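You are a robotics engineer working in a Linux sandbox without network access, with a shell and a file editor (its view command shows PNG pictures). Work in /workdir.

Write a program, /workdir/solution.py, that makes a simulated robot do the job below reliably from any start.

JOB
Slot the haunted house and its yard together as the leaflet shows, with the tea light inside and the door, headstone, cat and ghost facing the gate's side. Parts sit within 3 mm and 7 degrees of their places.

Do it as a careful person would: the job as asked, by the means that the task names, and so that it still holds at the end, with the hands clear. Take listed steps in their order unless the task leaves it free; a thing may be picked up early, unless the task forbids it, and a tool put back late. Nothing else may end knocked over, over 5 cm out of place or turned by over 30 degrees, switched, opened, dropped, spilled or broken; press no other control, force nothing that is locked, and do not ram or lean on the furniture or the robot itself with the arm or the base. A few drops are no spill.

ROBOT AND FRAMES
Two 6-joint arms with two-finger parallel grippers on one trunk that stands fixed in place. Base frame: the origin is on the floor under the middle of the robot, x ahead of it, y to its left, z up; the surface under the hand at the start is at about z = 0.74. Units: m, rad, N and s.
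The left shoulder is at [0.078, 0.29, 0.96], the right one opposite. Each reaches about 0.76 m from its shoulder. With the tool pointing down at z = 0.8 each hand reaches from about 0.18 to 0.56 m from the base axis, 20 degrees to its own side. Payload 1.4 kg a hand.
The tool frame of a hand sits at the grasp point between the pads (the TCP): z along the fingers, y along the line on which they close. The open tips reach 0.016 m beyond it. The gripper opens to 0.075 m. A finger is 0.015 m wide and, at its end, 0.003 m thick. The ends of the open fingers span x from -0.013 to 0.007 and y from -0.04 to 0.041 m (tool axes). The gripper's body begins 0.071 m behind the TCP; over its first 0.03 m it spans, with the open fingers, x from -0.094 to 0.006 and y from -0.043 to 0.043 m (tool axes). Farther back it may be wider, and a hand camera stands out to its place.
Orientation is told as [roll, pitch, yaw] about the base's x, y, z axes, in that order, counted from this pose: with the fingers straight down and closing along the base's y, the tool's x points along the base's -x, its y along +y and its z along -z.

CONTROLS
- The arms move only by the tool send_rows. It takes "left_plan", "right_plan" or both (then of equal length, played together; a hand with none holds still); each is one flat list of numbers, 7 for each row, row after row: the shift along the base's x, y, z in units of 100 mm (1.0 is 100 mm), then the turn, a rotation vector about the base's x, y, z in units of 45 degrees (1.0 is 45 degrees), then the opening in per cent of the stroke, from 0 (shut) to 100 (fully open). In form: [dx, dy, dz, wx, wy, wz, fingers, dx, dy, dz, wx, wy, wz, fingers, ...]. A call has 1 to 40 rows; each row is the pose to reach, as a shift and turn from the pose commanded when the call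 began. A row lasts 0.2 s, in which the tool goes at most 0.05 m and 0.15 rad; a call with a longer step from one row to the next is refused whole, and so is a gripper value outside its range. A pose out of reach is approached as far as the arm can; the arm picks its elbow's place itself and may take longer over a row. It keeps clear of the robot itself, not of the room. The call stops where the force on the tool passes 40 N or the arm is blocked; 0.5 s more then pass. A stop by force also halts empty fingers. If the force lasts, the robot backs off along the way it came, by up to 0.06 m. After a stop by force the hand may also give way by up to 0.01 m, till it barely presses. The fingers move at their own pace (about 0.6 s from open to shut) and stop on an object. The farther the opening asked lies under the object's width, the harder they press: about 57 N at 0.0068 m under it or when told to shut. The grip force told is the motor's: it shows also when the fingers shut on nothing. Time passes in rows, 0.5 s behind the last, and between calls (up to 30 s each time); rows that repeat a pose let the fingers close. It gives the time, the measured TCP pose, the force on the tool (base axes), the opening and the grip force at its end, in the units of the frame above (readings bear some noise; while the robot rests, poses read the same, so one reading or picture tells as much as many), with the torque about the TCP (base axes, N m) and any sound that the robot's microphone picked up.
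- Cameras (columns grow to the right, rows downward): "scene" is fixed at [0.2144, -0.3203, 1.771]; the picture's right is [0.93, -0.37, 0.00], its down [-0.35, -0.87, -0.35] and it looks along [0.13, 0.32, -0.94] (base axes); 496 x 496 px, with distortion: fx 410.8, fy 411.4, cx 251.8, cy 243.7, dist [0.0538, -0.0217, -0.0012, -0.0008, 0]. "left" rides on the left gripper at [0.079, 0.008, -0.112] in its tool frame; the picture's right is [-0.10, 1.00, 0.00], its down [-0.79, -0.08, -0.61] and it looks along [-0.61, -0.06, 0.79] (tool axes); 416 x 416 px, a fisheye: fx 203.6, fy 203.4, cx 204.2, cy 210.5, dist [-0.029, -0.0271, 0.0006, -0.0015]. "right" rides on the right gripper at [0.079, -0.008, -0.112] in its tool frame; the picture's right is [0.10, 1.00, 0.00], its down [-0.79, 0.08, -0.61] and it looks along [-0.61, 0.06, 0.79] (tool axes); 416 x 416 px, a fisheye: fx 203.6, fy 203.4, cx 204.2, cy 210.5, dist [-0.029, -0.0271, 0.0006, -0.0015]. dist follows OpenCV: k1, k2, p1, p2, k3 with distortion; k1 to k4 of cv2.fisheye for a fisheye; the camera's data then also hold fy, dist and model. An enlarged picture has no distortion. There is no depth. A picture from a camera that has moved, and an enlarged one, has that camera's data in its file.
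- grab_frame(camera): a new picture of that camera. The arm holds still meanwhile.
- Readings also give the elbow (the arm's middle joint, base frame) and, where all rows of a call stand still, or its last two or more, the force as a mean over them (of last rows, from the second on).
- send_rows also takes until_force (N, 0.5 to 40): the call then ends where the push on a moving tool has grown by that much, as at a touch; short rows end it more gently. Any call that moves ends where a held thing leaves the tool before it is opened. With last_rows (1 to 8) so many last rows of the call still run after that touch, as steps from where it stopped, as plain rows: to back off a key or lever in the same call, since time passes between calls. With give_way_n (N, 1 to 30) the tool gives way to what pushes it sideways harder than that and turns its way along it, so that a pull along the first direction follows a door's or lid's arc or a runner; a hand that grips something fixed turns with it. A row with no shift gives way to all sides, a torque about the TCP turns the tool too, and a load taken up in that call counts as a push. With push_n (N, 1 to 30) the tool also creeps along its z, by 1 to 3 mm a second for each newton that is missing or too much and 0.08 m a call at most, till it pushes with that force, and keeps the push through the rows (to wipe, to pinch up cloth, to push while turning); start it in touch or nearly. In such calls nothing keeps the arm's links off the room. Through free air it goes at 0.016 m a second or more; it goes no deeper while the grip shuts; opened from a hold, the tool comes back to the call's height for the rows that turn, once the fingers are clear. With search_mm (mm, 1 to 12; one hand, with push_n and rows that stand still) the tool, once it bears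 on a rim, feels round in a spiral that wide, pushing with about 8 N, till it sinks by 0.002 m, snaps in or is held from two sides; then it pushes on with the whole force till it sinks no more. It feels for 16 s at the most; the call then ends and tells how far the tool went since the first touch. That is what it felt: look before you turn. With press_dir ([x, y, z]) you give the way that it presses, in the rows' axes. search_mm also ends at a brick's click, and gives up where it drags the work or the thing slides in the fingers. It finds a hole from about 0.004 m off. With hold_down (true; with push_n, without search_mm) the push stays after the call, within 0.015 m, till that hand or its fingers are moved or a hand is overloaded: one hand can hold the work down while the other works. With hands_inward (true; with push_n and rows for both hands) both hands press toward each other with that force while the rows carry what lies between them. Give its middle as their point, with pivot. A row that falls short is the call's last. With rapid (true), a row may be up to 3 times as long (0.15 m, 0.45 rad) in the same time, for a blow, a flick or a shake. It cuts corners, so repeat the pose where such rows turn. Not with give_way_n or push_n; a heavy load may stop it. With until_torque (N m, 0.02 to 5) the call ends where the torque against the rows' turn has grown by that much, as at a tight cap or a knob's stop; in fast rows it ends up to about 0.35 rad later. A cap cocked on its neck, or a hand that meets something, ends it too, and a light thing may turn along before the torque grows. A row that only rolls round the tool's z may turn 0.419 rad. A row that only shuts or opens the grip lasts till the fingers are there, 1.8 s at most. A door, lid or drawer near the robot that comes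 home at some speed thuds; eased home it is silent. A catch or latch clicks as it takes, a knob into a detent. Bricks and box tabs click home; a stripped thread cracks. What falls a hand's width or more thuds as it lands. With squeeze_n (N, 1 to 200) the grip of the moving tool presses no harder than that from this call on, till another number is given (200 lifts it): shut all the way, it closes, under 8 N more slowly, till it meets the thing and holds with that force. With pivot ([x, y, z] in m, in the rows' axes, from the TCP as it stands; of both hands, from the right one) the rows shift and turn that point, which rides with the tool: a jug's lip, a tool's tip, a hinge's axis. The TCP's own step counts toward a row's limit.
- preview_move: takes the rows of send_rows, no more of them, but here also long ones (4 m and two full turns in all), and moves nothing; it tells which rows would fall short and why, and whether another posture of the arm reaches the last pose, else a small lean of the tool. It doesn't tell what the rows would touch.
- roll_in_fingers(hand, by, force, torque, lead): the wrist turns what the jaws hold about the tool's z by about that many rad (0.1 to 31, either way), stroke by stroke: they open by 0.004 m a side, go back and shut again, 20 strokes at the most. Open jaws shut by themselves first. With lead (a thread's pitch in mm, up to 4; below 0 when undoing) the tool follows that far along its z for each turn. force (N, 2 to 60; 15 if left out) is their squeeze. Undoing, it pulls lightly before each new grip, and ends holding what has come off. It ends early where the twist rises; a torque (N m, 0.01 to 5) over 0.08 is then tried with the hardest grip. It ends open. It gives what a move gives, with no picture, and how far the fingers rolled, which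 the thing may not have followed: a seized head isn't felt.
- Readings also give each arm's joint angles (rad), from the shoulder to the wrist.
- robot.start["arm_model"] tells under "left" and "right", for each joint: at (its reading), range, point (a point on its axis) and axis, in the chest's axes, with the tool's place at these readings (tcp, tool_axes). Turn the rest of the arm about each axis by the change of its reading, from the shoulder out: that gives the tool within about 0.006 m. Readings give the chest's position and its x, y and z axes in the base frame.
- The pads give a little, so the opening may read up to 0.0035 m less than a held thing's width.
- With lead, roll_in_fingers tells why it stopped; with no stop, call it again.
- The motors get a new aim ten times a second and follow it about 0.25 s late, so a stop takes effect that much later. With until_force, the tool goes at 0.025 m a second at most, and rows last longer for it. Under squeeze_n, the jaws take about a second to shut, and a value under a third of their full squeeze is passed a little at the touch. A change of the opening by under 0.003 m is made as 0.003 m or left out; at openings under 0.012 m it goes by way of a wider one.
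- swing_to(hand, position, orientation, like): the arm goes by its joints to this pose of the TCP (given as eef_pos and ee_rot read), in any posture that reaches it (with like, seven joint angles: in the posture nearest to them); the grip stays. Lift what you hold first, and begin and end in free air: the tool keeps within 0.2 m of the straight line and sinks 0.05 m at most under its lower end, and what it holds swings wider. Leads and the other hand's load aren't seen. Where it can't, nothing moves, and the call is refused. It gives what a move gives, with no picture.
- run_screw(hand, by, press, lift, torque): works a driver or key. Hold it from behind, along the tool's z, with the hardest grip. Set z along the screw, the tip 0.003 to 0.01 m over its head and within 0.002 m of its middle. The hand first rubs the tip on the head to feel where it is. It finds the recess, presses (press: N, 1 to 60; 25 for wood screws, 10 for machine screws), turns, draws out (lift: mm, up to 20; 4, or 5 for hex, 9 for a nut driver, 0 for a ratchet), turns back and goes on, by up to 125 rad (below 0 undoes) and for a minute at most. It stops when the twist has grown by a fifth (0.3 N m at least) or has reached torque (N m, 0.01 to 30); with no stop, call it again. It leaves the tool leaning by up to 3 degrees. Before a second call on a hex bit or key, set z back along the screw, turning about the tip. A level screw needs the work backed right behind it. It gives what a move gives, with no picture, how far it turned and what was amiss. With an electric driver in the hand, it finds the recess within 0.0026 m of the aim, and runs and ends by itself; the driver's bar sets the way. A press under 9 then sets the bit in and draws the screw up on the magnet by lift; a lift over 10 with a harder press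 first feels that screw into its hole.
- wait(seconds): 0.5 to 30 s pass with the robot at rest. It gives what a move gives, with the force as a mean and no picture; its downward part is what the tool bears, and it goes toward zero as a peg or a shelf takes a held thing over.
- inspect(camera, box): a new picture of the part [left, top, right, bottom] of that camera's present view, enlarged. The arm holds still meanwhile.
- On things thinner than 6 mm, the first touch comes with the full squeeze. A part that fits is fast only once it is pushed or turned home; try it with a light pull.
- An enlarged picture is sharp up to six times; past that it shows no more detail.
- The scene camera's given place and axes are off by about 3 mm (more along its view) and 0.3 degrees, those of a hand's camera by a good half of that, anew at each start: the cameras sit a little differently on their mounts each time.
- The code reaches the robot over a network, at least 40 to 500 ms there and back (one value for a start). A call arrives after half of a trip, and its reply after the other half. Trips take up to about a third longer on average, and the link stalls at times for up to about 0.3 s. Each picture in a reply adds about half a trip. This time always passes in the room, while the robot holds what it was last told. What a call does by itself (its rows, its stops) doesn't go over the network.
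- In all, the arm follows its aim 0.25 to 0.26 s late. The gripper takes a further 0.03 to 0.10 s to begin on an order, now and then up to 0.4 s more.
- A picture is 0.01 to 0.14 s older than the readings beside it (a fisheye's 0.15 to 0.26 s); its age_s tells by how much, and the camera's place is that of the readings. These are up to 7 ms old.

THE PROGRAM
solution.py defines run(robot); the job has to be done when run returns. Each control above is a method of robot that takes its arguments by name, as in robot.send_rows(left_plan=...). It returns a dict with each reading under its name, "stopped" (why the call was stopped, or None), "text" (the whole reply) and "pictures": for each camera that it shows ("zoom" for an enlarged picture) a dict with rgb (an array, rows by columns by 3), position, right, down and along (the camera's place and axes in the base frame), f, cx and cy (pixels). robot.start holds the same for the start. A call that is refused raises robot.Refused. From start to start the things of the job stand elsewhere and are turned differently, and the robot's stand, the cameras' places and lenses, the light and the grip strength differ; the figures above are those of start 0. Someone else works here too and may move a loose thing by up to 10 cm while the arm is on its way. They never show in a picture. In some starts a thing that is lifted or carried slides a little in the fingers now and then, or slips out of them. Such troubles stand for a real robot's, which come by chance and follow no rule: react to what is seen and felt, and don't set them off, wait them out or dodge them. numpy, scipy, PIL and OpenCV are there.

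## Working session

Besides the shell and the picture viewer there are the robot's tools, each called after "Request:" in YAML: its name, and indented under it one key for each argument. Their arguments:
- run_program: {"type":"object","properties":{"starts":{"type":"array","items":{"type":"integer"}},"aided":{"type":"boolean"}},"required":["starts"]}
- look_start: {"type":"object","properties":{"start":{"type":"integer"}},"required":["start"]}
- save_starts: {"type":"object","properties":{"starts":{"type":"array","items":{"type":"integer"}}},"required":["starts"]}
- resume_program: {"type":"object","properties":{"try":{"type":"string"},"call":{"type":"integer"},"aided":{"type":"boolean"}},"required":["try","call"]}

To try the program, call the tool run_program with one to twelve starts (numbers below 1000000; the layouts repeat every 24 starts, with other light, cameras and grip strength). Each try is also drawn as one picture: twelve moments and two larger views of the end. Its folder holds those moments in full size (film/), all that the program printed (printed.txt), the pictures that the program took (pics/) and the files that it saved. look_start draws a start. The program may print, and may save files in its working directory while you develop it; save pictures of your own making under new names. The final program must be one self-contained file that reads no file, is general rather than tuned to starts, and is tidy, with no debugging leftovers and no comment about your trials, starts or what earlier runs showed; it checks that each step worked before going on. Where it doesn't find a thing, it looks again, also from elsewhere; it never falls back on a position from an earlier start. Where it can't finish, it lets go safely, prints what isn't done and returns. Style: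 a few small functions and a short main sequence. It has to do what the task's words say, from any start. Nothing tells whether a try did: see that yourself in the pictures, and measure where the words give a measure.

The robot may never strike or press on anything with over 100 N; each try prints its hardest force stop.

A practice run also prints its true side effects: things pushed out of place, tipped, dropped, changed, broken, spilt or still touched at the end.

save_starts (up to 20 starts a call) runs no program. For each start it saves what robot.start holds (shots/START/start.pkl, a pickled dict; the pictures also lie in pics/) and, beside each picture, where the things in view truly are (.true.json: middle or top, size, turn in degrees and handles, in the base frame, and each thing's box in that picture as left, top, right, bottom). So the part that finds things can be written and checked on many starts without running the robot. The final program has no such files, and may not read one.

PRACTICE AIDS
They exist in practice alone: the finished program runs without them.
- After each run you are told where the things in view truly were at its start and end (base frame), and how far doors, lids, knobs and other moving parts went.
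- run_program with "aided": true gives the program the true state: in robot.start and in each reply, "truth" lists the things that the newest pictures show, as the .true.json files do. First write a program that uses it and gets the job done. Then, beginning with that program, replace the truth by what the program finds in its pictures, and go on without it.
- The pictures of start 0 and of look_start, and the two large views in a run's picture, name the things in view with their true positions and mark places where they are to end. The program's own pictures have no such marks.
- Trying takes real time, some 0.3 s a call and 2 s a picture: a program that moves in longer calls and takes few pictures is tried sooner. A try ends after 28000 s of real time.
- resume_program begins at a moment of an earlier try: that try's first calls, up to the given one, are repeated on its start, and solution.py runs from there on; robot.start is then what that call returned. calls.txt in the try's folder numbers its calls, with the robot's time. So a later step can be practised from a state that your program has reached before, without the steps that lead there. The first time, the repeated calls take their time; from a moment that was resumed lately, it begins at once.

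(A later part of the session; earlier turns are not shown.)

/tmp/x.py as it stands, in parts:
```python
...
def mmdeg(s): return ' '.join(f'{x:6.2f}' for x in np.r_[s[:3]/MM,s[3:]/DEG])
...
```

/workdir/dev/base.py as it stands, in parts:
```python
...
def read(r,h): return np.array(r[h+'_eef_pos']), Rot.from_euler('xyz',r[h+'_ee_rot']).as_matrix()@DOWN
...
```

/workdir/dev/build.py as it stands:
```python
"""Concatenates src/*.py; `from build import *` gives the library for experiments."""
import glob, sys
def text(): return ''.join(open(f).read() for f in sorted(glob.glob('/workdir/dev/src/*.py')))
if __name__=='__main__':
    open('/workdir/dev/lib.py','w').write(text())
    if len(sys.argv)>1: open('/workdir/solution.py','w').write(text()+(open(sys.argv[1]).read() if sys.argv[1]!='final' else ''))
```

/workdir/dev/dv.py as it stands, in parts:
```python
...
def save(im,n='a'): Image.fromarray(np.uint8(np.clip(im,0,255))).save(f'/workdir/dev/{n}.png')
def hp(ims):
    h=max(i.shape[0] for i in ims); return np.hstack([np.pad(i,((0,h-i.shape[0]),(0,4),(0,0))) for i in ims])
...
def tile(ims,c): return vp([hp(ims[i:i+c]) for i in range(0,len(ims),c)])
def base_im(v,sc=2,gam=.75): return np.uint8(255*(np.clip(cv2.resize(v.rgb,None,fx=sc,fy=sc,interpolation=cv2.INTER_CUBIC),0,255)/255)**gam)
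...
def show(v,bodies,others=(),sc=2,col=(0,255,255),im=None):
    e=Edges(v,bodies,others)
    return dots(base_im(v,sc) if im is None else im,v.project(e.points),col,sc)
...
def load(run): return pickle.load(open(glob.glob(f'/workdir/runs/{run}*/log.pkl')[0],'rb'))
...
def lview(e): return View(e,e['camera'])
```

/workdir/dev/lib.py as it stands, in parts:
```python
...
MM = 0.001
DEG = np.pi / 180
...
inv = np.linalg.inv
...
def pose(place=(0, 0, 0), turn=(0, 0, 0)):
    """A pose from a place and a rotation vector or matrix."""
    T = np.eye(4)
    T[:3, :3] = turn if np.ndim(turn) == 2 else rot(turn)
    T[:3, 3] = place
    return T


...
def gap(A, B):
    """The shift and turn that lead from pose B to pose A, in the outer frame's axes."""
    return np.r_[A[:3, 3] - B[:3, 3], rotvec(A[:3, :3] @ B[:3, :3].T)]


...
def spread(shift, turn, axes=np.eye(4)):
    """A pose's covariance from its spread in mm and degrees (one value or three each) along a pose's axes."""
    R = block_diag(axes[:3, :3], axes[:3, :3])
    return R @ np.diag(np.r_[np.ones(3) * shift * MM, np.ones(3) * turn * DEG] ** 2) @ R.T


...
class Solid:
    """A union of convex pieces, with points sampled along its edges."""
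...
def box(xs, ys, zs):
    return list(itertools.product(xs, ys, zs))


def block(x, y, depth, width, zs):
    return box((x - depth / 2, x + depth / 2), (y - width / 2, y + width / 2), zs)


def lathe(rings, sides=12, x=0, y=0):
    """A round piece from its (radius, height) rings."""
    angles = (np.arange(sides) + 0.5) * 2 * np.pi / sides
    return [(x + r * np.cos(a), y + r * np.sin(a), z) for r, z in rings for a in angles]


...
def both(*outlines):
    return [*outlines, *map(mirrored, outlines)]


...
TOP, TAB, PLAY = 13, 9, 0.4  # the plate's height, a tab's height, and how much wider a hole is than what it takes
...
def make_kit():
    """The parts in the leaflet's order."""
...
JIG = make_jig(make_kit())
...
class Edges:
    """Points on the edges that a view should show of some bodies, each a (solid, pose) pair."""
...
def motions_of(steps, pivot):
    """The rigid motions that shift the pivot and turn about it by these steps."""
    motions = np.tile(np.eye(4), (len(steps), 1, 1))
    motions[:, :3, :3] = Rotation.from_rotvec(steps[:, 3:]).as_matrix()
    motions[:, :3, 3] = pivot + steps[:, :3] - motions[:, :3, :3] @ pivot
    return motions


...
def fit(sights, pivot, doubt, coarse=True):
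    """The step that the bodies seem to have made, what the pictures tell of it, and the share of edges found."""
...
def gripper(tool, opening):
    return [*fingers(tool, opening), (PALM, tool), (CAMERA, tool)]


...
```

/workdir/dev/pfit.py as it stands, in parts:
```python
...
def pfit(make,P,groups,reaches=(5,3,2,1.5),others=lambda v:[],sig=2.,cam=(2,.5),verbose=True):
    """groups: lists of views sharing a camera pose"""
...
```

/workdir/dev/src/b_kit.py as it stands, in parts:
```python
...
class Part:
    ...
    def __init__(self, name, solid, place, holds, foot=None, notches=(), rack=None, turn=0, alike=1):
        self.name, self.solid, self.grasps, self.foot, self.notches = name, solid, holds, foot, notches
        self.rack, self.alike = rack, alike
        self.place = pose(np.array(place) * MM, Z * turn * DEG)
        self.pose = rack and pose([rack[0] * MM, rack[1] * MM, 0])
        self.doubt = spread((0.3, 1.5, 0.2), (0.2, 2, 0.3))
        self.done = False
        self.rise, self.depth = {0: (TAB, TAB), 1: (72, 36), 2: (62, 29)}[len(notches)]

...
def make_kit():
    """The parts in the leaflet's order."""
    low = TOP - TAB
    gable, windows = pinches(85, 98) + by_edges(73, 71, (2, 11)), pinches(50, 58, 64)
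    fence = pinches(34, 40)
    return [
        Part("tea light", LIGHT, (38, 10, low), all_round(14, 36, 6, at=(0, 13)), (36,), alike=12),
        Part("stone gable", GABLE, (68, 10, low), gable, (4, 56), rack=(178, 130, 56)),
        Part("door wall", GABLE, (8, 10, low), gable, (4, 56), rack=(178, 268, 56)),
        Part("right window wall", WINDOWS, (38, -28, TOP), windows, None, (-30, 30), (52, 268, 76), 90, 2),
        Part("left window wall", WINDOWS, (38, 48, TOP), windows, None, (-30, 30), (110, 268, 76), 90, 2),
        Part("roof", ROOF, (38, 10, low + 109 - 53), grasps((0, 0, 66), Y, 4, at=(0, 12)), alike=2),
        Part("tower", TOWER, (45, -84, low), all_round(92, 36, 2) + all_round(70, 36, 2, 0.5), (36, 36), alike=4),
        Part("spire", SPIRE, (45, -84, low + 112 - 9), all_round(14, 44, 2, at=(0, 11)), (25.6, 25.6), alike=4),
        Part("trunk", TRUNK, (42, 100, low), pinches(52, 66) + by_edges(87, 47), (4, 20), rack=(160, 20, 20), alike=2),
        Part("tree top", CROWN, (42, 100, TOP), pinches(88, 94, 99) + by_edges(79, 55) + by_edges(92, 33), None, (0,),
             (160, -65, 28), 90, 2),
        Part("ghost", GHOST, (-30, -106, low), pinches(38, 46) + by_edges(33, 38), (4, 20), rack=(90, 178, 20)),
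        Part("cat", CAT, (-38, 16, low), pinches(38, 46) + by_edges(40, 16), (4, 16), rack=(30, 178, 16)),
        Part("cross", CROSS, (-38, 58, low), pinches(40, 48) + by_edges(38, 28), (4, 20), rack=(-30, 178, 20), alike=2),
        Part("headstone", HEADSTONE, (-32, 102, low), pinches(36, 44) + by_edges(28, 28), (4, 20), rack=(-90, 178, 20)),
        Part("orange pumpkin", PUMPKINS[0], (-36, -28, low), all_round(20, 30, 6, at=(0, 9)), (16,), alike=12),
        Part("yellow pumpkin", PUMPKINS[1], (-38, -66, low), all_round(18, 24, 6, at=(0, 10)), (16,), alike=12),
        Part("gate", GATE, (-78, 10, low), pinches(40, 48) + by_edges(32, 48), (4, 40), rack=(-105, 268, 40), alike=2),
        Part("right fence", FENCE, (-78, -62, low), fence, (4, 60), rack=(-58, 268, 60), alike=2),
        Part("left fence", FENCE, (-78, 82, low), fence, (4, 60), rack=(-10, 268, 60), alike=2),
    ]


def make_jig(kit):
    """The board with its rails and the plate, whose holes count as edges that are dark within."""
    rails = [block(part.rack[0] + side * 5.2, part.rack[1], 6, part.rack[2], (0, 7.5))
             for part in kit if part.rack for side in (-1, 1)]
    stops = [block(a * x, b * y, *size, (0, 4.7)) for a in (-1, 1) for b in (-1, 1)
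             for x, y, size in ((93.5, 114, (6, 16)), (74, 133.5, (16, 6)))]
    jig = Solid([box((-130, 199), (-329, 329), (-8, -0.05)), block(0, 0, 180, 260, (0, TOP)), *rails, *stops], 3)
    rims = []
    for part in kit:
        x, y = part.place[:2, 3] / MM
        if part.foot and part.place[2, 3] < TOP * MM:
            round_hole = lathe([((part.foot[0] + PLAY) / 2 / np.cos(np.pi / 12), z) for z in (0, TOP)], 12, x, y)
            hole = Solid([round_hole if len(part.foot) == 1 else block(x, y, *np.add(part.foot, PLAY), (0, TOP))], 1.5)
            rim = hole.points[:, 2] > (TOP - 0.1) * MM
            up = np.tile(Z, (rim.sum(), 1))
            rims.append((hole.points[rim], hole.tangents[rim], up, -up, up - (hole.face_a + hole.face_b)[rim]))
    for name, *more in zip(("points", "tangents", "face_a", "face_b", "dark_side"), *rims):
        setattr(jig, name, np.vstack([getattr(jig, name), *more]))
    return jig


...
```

View /workdir/dev/a.png

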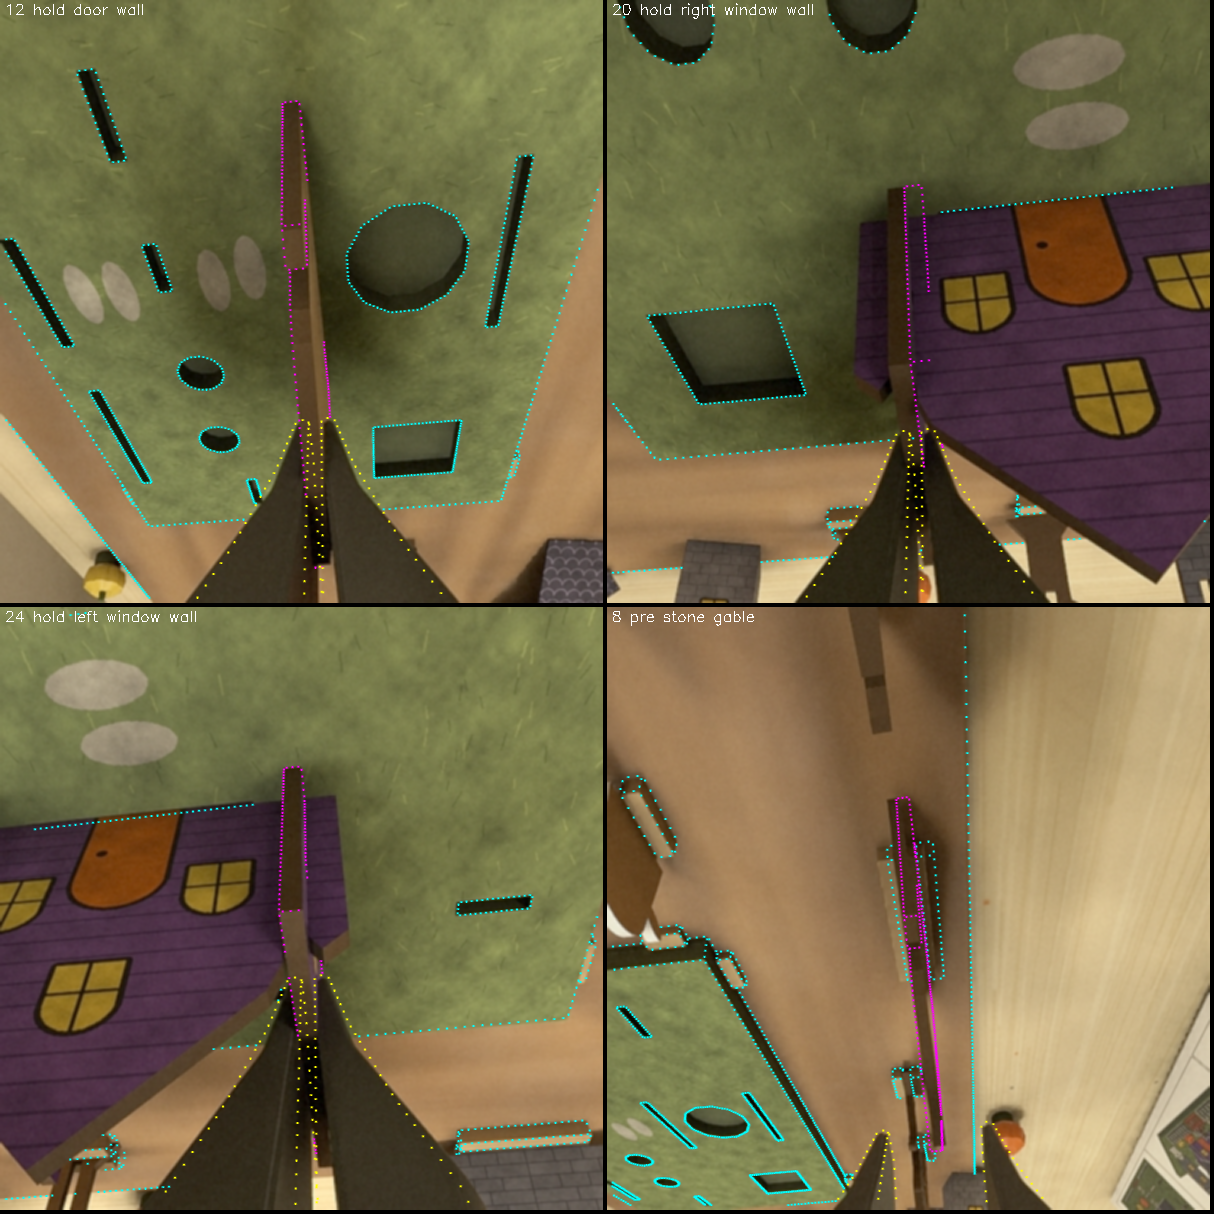

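```bash
cd /workdir/dev; cat > t.py <<'E'
from pfit import *
L=[e for r in ('015','017') for e in load(r) if e['tag'] in('pre','wide')]
K={p.name:p for p in make_kit()}
kit=make_kit()
def make(P):
    rails=[]
    for i,p in enumerate(kit):
        if p.rack:
            for s in (-1,1): rails.append(block(p.rack[0]+P.get(f'x{i}',0)+s*P['off'],p.rack[1]+P.get(f'y{i}',0),P['w'],p.rack[2]+P['l'],(0,P['h'])))
    stops = [block(a * x, b * y, *size, (0, 4.7)) for a in (-1, 1) for b in (-1, 1) for x, y, size in ((93.5, 114, (6, 16)), (74, 133.5, (16, 6)))]
    jig=Solid([box((P['x0'],P['xf']),(P['y0'],P['yl']),(-8,-.05)),block(0,0,180,260,(0,TOP)),*rails,*stops],3)
    rim=np.linalg.norm(JIG.dark_side,axis=1)>0
    for n in ("points", "tangents", "face_a", "face_b", "dark_side"): setattr(jig,n,np.vstack([getattr(jig,n),getattr(JIG,n)[rim]]))
    return [(jig,np.eye(4))]
V=[]
for e in L:
    v=lview(e);v.oth=[(*b,3*MM) for b in gripper(e['tool'],e['width'])[:3]]+[(K[n].solid,T,MM) for n,T in e['poses'].items() if T is not None];V.append([v])
P=dict(off=5.2,w=6,l=0,h=7.5,x0=-130,xf=199,y0=-329,yl=329,x1=0,x2=0,x3=0,x4=0,x8=0,x9=0,y1=0,y8=0,y9=0)
c0=[v[0].camera.copy() for v in V]
P=pfit(make,P,V,(8,5,3,2,1.5),lambda v:v.oth,sig=3,cam=(3,.7))
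for e,v,c in zip(L,V,c0): print(e['tag'],e['part'],mmdeg(gap(v[0].camera,c)))
ims=[show(v[0],make(P),v[0].oth,1.45) for e,v in zip(L,V) if e['tag']=='pre'][:4]
save(tile(ims[:4],2))
E
timeout 280 python3 t.py
```

```text
off=5.41(0.03) w=5.78(0.05) l=-0.12(0.11) h=7.76(0.08) x0=-129.86(0.11) xf=199.92(0.12) y0=-329.22(0.27) yl=329.70(0.08) x1=2.97(0.11) x2=-0.24(0.13) x3=-0.08(0.08) x4=-0.03(0.09) x8=5.80(0.26) x9=0.21(0.21) y1=0.09(0.49) y8=0.34(0.85) y9=-0.16(0.21) inl 0.83
wide roof  -0.01  -0.33  -0.06  -0.02  -0.16   0.14
wide roof   0.28  -0.15   0.03  -0.00  -0.14   0.13
wide spire  -0.42  -0.15  -0.15  -0.01  -0.16   0.03
wide spire  -0.16  -0.05   0.22   0.02  -0.07   0.01
wide tower  -0.85  -0.24  -0.06   0.03  -0.21   0.02
wide tower  -0.62   0.13  -0.70  -0.10  -0.27   0.01
wide tea light  -0.57  -0.10  -0.54   0.00  -0.26   0.04
pre stone gable  -0.37   0.90   1.82   0.03  -0.34  -0.02
pre door wall  -1.67   1.70   2.32  -0.08  -0.56   0.13
wide orange pumpkin  -0.27   0.16  -0.24  -0.04  -0.15  -0.03
wide orange pumpkin  -0.82   1.72   1.52  -0.15  -0.36   0.22
wide yellow pumpkin  -0.06  -1.42  -0.40   0.13  -0.06   0.07
wide yellow pumpkin   0.29  -0.95   0.27   0.06   0.06   0.08
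pre stone gable  -0.57   0.89   1.69   0.00  -0.36   0.01
pre door wall  -1.40   1.54   2.26  -0.05  -0.52   0.08
pre right window wall  -1.40   1.61  -0.33  -0.29  -0.32   0.15
pre left window wall  -1.59   1.60   0.56  -0.22  -0.44   0.11
```

View /workdir/dev/a.png

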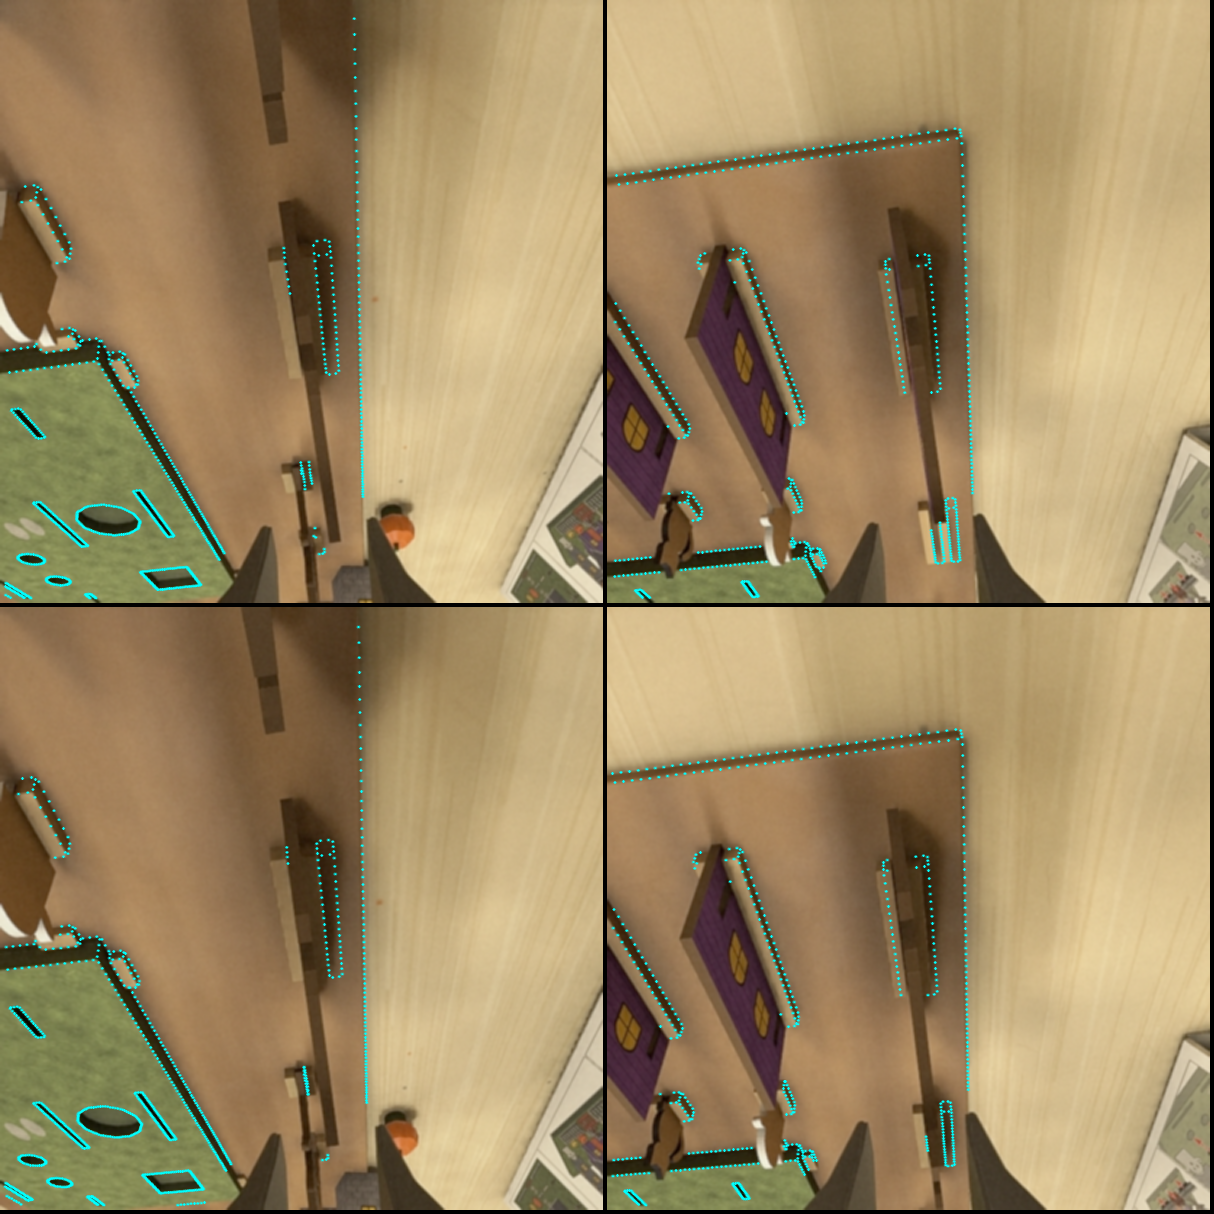

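```bash
cd /workdir/dev; python3 - <<'E'
s=open('t.py').read()
s=s.replace("P=dict(off=5.2,w=6,l=0,h=7.5,x0=-130,xf=199,y0=-329,yl=329,x1=0,x2=0,x3=0,x4=0,x8=0,x9=0,y1=0,y8=0,y9=0)","P=dict(off=5.35,w=6,l=0,h=8,x0=-130,xf=200,y0=-330,yl=330,x1=0,x2=0,x3=0,x4=0,x8=0,x9=0,y1=0,y8=0,y9=0,sx=93.5,sy=133.5,sh=4.7,sw=6,sl=16,sa=114,sb=74,top=13)")
s=s.replace("size, (0, 4.7))","size, (0, P['sh']))").replace("((93.5, 114, (6, 16)), (74, 133.5, (16, 6)))","((P['sx'], P['sa'], (P['sw'], P['sl'])), (P['sb'], P['sy'], (P['sl'], P['sw'])))")
s=s.replace("P=pfit(make,P,V,(8,5,3,2,1.5)","""for v in V:
    v=v[0];piv=v.camera[:3,3]+v.camera[:3,2]*.2
    st,_,f=fit([Edges(v,B0,v.oth)],piv,spread(2,.7));v.camera=inv(motions_of(st[None],piv)[0])@v.camera
P=pfit(make,P,V,(3,2,1.5)""").replace("c0=[","B0=make(P);c0=[").replace(",top=13","")
open('t.py','w').write(s)
E
timeout 280 python3 t.py; python3 - <<'E'
import json,glob
for s in (0,1,2,3,4,7):
    t=json.load(open(glob.glob(f'/workdir/shots/{s}/**/*scene*.true.json',recursive=True)[0]))
    t=t if isinstance(t,list) else t.get('things',t)
    print(s,[(x['name'],x['middle'],x['size']) for x in t if 'tree' in x['name'] or 'stone g' in x['name']])
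E
```

```text
off=5.42(0.03) w=5.77(0.05) l=-0.12(0.11) h=7.75(0.08) x0=-130.03(0.13) xf=199.92(0.12) y0=-329.12(0.28) yl=329.68(0.08) x1=2.89(0.11) x2=-0.25(0.13) x3=-0.07(0.08) x4=-0.04(0.09) x8=-0.16(0.19) x9=0.24(0.21) y1=0.65(0.58) y8=-0.07(0.31) y9=-0.17(0.21) sx=93.50(0.09) sy=133.57(0.14) sh=4.99(0.15) sw=5.82(0.14) sl=15.73(0.23) sa=114.08(0.18) sb=74.08(0.15) inl 0.84
wide roof   0.01  -0.40  -0.17   0.01  -0.17   0.16
wide roof   0.37  -0.22   0.05   0.03  -0.10   0.10
wide spire  -0.65  -0.03  -0.39  -0.02  -0.24   0.03
wide spire  -0.07  -0.07   0.26   0.02  -0.04  -0.01
wide tower  -0.99  -0.25  -0.14   0.04  -0.24   0.03
wide tower  -0.66   0.04  -0.59  -0.07  -0.26   0.04
wide tea light  -0.70   0.03  -0.67  -0.00  -0.30   0.03
pre stone gable  -0.45   0.88   1.85   0.03  -0.35  -0.01
pre door wall  -1.72   1.74   2.27  -0.09  -0.57   0.12
wide orange pumpkin  -0.28   0.14  -0.25  -0.03  -0.15  -0.02
wide orange pumpkin  -0.73   1.60   1.51  -0.14  -0.34   0.20
wide yellow pumpkin  -0.32  -1.31  -0.52   0.12  -0.11   0.06
wide yellow pumpkin   0.03  -0.88   0.19   0.06   0.02   0.06
pre stone gable  -0.60   0.85   1.74   0.01  -0.37   0.01
pre door wall  -1.50   1.60   2.24  -0.06  -0.54   0.08
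pre right window wall  -1.33   1.59  -0.38  -0.29  -0.30   0.14
pre left window wall  -1.64   1.65   0.49  -0.24  -0.46   0.11Traceback (most recent call last):
  File "<stdin>", line 5, in <module>
KeyError: 'middle'
```

View /workdir/dev/a.png

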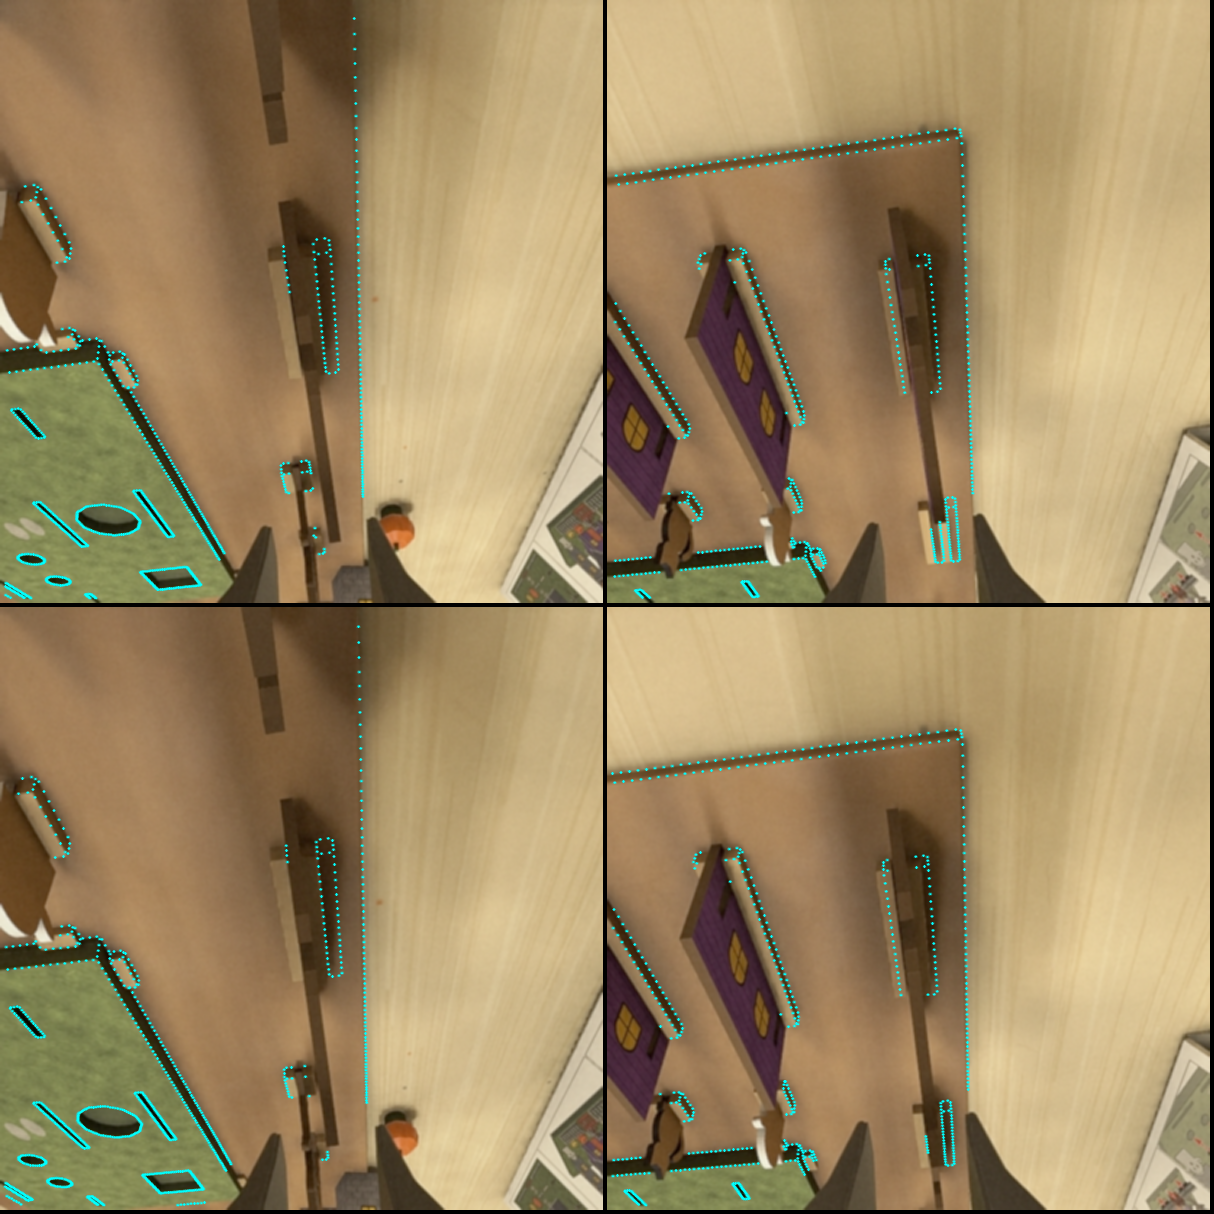

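```bash
cd /workdir/dev; python3 - <<'E'
s=open('src/b_kit.py').read()
s=s.replace("rack=(178, 130, 56)","rack=(175, 130, 56)").replace("side * 5.2, part.rack[1], 6, part.rack[2], (0, 7.5)","side * 5.4, part.rack[1], 5.8, part.rack[2], (0, 7.8)")
s=s.replace("box((-130, 199), (-329, 329), (-8, -0.05))","box((-130, 200), (-329.7, 329.7), (-8, -0.05))").replace("*size, (0, 4.7)","*size, (0, 5)")
s=s.replace("spread((0.3, 1.5, 0.2), (0.2, 2, 0.3))","spread((0.4, 1.5, 0.2), (0.2, 4.5, 0.4))")
open('src/b_kit.py','w').write(s)
E
python3 build.py; cat > t.py <<'E'
from dv import *
L=load('017');M=load('015')
ims=[base_im(lview(L[i]),1.0) for i in (1,3,5,7)]+[base_im(lview(M[i]),1.0) for i in (2,4,6,8,10,12,14)]
save(tile(ims,4))
E
timeout 100 python3 t.py
```

```text
(no output)
```

View /workdir/dev/a.png

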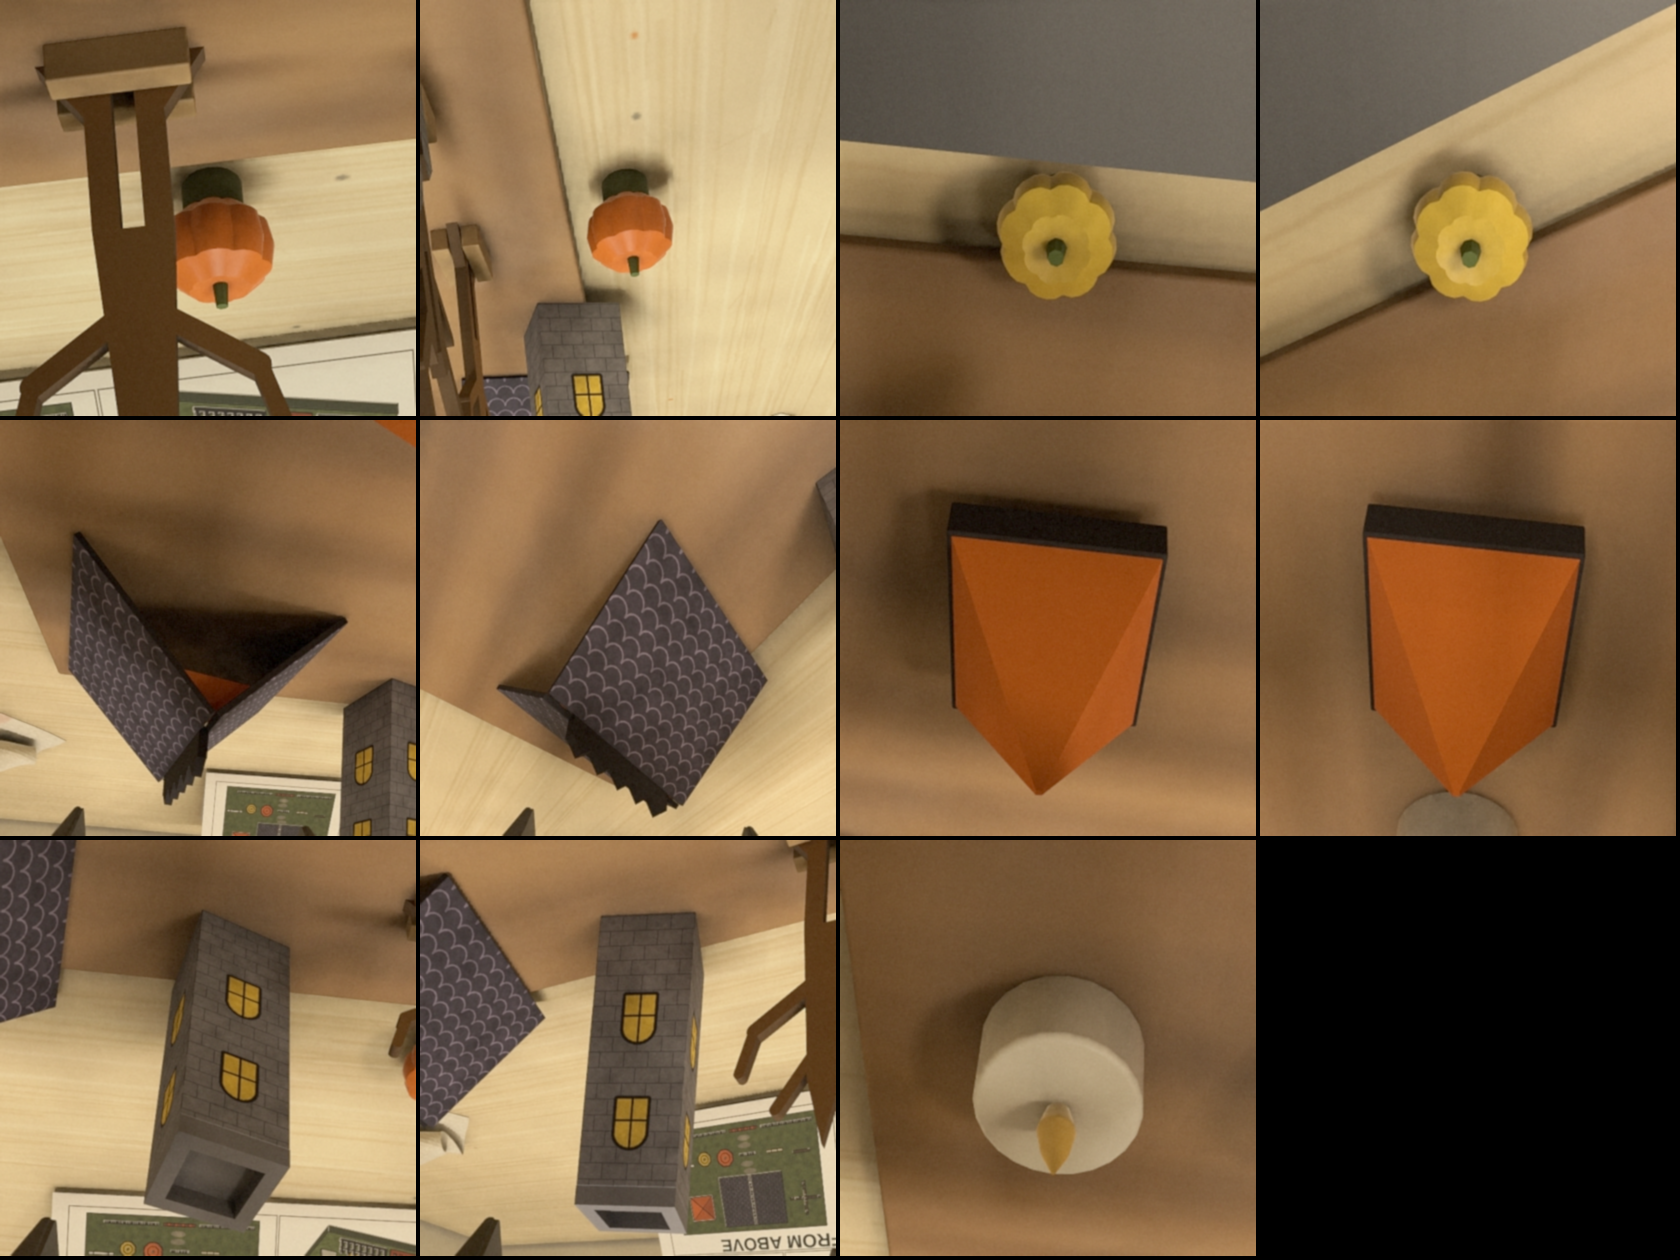

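```bash
cd /workdir/dev; cat > t.py <<'E'
from pfit import *
L=load('017');M=load('015');K={p.name:p for p in make_kit()}
def groups(log,idx):
    G=[]
    for i in idx:
        e=log[i];v=lview(e);z=lview(log[i+1])
        oth=[(*b,3*MM) for b in gripper(e['tool'],e['width'])[:3]]+[(K[n].solid,T,MM) for n,T in e['poses'].items() if T is not None]
        piv=v.camera[:3,3]+v.camera[:3,2]*.2
        st,_,f=fit([Edges(v,[(JIG,np.eye(4))],oth)],piv,spread(2,.7));z.camera=inv(motions_of(st[None],piv)[0])@v.camera
        z.oth=[(*b,3*MM) for b in gripper(e['tool'],e['width'])[:3]]+[(K[n].solid,T,MM) for n,T in e['poses'].items() if T is not None and n!=e['part']]+[(JIG,np.eye(4),-.0003)]
        G.append([z])
    return G
ims=[]
def go(make,P,G,reaches=(10,6,4,3,2),**k):
    P=pfit(make,P,G,reaches,lambda v:v.oth,cam=(.5,.1),**k)
    for g in G: ims.append(show(g[0],make(P),g[0].oth,1.0))
def at(P,z=0): return pose(np.array([P['x'],P['y'],z])*MM,Z*P.get('yaw',0)*DEG)
def pump(P):
    r,h=P['r'],P['h']
    return [(Solid([lathe([(P['p'],0),(P['p'],P['b'])],16),lathe([(r*np.cos(t)**.8,P['b']+h/2+h/2*np.sin(t)/np.sin(1.1)) for t in np.linspace(-1.1,1.1,6)],16),lathe([(2.3,P['b']+h),(1.5,P['s'])],6)],1.5),at(P,-8))]
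go(pump,dict(x=218,y=-51.4,r=15,h=22,p=9,b=9,s=38),groups(L,(0,2)))
go(pump,dict(x=-138,y=-191.9,r=13,h=19,p=9,b=9,s=34),groups(L,(4,6)))
def roof(P):
    return [(Solid([[(x,y,z) for x in (-P['l'],P['l']) for y,z in o] for o in both([(P['a'],0),(P['a']+P['t'],P['t']),(0,P['H']+2*P['t']),(0,P['H'])])]+[block(0,0,P['cl'],P['cw'],(56,P['ch']))]
       +[[(x,y,z) for x in (-P['wl'],P['wl']) for y,z in [(0,P['H']),(P['H']-P['wz'],P['wz']),(P['wz']-P['H'],P['wz'])]]]),at(P))]
go(roof,dict(x=161,y=-258,yaw=167,l=43,a=53,t=3,H=53,cl=60,cw=4,ch=68,wl=27,wz=37),groups(M,(1,3)))
def spire(P): return [(Solid([block(0,0,25.5,25.5,(0,P['b'])),block(0,0,P['w'],P['w'],(P['b'],P['c'])),block(0,0,P['v'],P['v'],(P['c'],))+[(0,0,P['h'])]]),at(P))]
go(spire,dict(x=30,y=-205,yaw=0,b=9,w=44,c=17,v=42,h=62),groups(M,(5,7)),(5,3,2))
def tower(P):
    w,s,d,h=P['w'],P['s'],P['d'],P['h'];t=(w-s)/2
    return [(Solid([block(0,0,w,w,(0,d)),*[block(x,0,t,w,(d,h)) for x in (-(w-t)/2,(w-t)/2)],*[block(0,y,s,t,(d,h)) for y in (-(w-t)/2,(w-t)/2)]]),at(P))]
go(tower,dict(x=192,y=-143,yaw=-108,w=36,s=26,d=102,h=112),groups(M,(9,11)),(5,3,2))
def light(P): return [(Solid([lathe([(P['r'],0),(P['r'],P['h'])],24),lathe([(2,P['h']),(P['f'],26),(.5,P['t'])])]),at(P))]
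go(light,dict(x=30,y=-285,r=18,h=18,f=4.2,t=38),groups(M,(13,)),(5,3,2))
save(tile(ims,4))
E
timeout 250 python3 t.py
```

```text
x=219.87(0.60) y=-50.90(0.58) r=14.97(0.07) h=21.19(0.13) p=7.99(0.08) b=8.00(0.14) s=34.94(0.29) inl 0.73
x=-138.37(0.58) y=-192.73(0.44) r=12.61(0.10) h=16.57(1.17) p=8.60(0.41) b=10.06(1.42) s=32.10(1.21) inl 0.49
x=163.48(0.50) y=-259.18(0.43) yaw=166.55(0.08) l=44.01(0.12) a=57.06(0.13) t=0.02(0.04) H=57.01(0.16) cl=60.91(0.49) cw=5.23(0.18) ch=70.80(0.26) wl=26.89(0.60) wz=36.03(0.53) inl 0.71
x=30.13(0.45) y=-204.92(0.45) yaw=-0.04(0.09) b=7.66(0.73) w=43.98(0.16) c=16.96(0.69) v=42.52(0.16) h=63.82(0.55) inl 0.92
x=191.88(0.56) y=-142.66(0.44) yaw=-107.82(0.10) w=35.88(0.08) s=24.69(0.11) d=102.00(2.00) h=112.06(0.18) inl 0.92
x=29.85(0.73) y=-284.48(0.58) r=18.03(0.07) h=18.24(0.14) f=4.19(0.12) t=37.03(0.22) inl 0.78
```

View /workdir/dev/a.png

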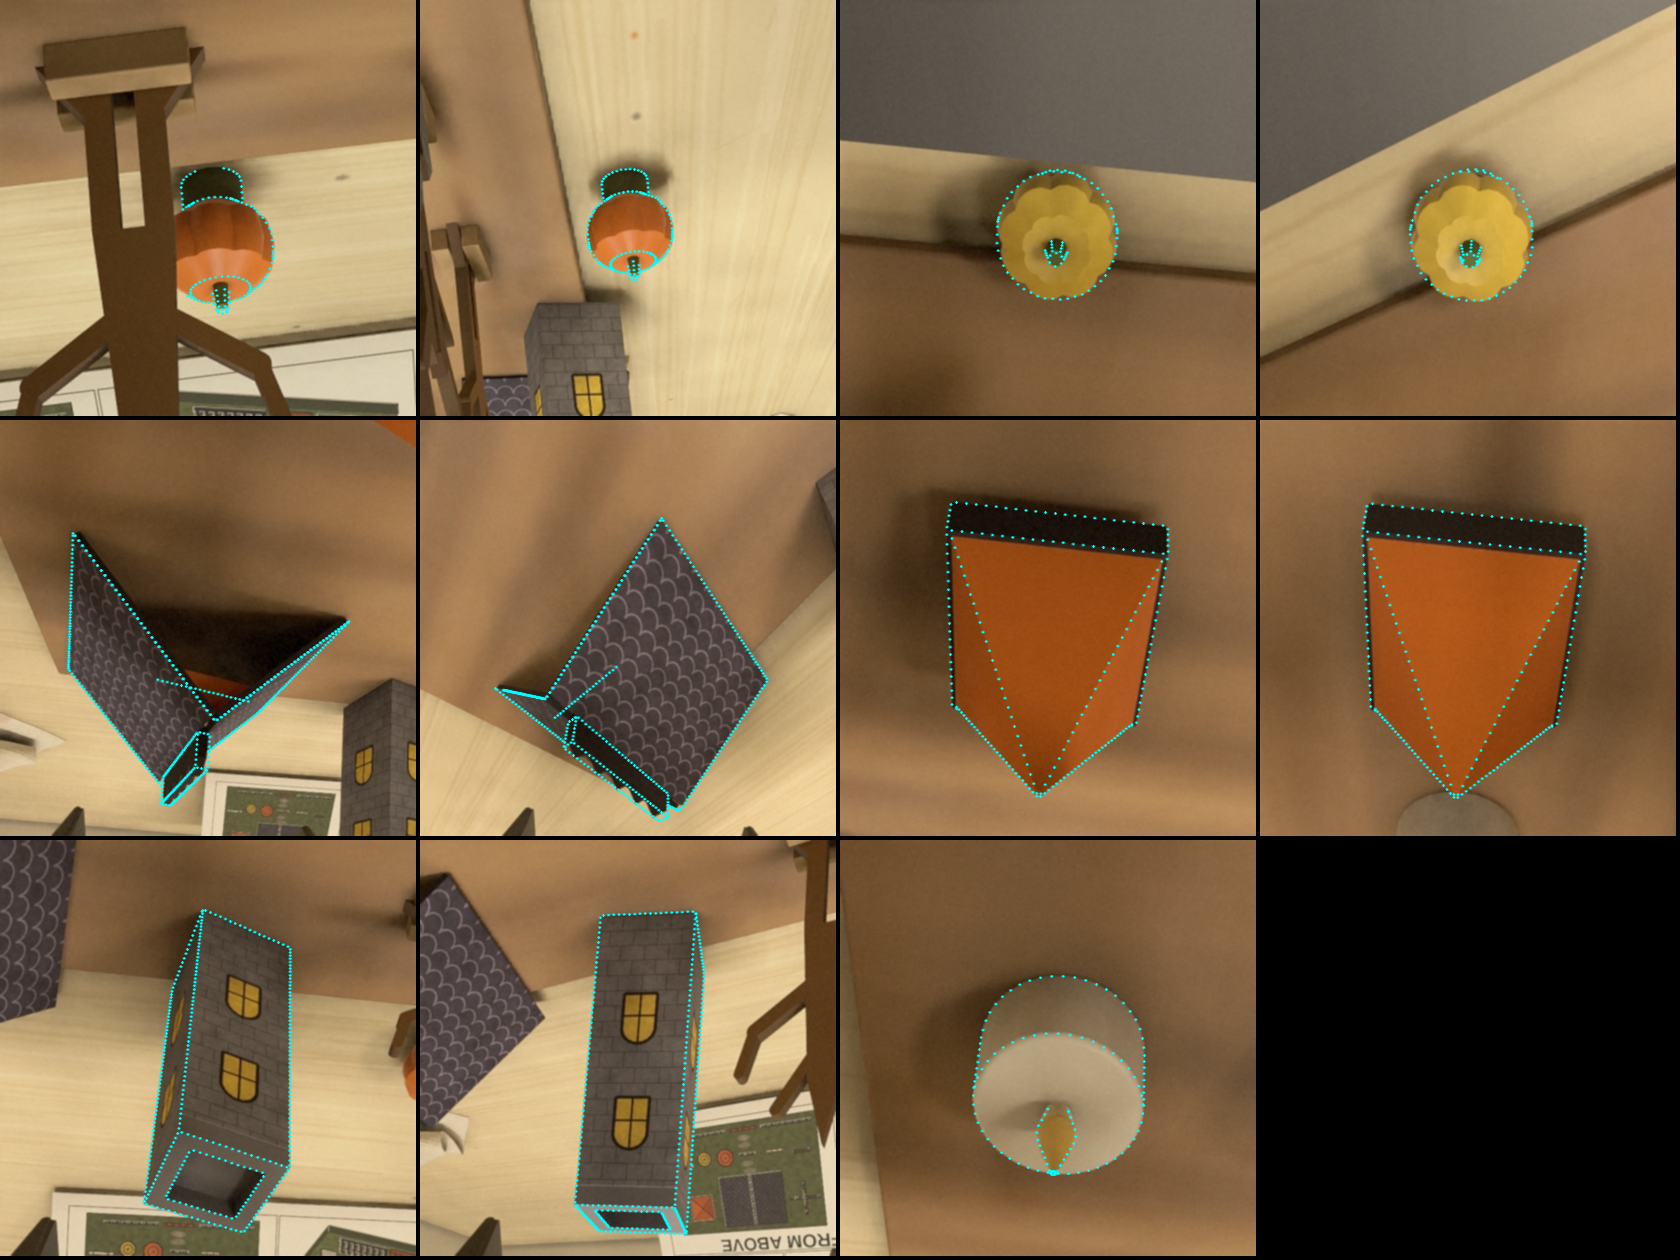

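```bash
cd /workdir/dev; python3 - <<'E'
import json,glob
f=glob.glob('/workdir/shots/0/**/*scene*.true.json',recursive=True)[0]
t=json.load(open(f));t=t if isinstance(t,list) else t.get('things',t)
for x in t: print({k:v for k,v in x.items() if k not in('box',)})
E
cat > t2.py <<'E'
from dv import *
M=load('015')
a=base_im(lview(M[2]),3,.45)[280:1200,150:1100];b=base_im(lview(M[4]),3,.45)[280:1200,200:1100]
save(hp([a,b]))
E
timeout 60 python3 t2.py
```

```text
{'name': 'door wall', 'centre': [0.518, 0.203, 0.802], 'size': [0.096, 0.004, 0.109], 'yaw': -90.0, 'tilt': 3, 'foot_top_z': [0.748, 0.857]}
{'name': 'stone gable wall', 'centre': [0.518, 0.065, 0.802], 'size': [0.096, 0.004, 0.109], 'yaw': -90.0, 'tilt': 3, 'foot_top_z': [0.748, 0.857]}
{'name': 'window wall', 'centre': [0.45, 0.203, 0.777], 'size': [0.08, 0.004, 0.058], 'yaw': -90.0, 'tilt': 0, 'foot_top_z': [0.748, 0.806]}
{'name': 'window wall', 'centre': [0.392, 0.203, 0.777], 'size': [0.08, 0.004, 0.058], 'yaw': -90.0, 'tilt': 0, 'foot_top_z': [0.748, 0.806]}
{'name': 'gabled roof', 'centre': [0.501, -0.323, 0.784], 'size': [0.112, 0.086, 0.073], 'yaw': 77.0, 'tilt': 0, 'foot_top_z': [0.748, 0.821]}
{'name': 'square tower', 'centre': [0.532, -0.208, 0.804], 'size': [0.036, 0.036, 0.112], 'yaw': -108.0, 'tilt': 0, 'foot_top_z': [0.748, 0.86]}
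{'name': 'tower spire', 'centre': [0.37, -0.27, 0.779], 'size': [0.044, 0.044, 0.062], 'yaw': -90.0, 'tilt': 0, 'foot_top_z': [0.748, 0.81]}
{'name': 'battery tea light', 'centre': [0.37, -0.35, 0.767], 'size': [0.036, 0.036, 0.038], 'yaw': -90.0, 'tilt': 0, 'foot_top_z': [0.748, 0.786]}
{'name': 'tree trunk', 'centre': [0.502, -0.045, 0.798], 'size': [0.05, 0.004, 0.101], 'yaw': -90.0, 'tilt': 3, 'foot_top_z': [0.748, 0.849]}
{'name': 'tree top', 'centre': [0.5, -0.13, 0.8], 'size': [0.055, 0.004, 0.104], 'yaw': -90.0, 'tilt': 0, 'foot_top_z': [0.748, 0.852]}
{'name': 'picket fence', 'centre': [0.33, 0.203, 0.768], 'size': [0.084, 0.004, 0.04], 'yaw': -90.0, 'tilt': 0, 'foot_top_z': [0.748, 0.788]}
{'name': 'picket fence', 'centre': [0.282, 0.203, 0.768], 'size': [0.084, 0.004, 0.04], 'yaw': -90.0, 'tilt': 0, 'foot_top_z': [0.748, 0.788]}
{'name': 'yard gate', 'centre': [0.235, 0.203, 0.775], 'size': [0.048, 0.004, 0.054], 'yaw': -90.0, 'tilt': 0, 'foot_top_z': [0.748, 0.802]}
{'name': 'round headstone', 'centre': [0.25, 0.113, 0.77], 'size': [0.028, 0.004, 0.045], 'yaw': -90.0, 'tilt': 0, 'foot_top_z': [0.748, 0.793]}
{'name': 'grave cross', 'centre': [0.31, 0.113, 0.773], 'size': [0.028, 0.004, 0.051], 'yaw': -90.0, 'tilt': 0, 'foot_top_z': [0.748, 0.799]}
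{'name': 'little ghost', 'centre': [0.43, 0.113, 0.773], 'size': [0.038, 0.004, 0.049], 'yaw': -90.0, 'tilt': 0, 'foot_top_z': [0.748, 0.797]}
```

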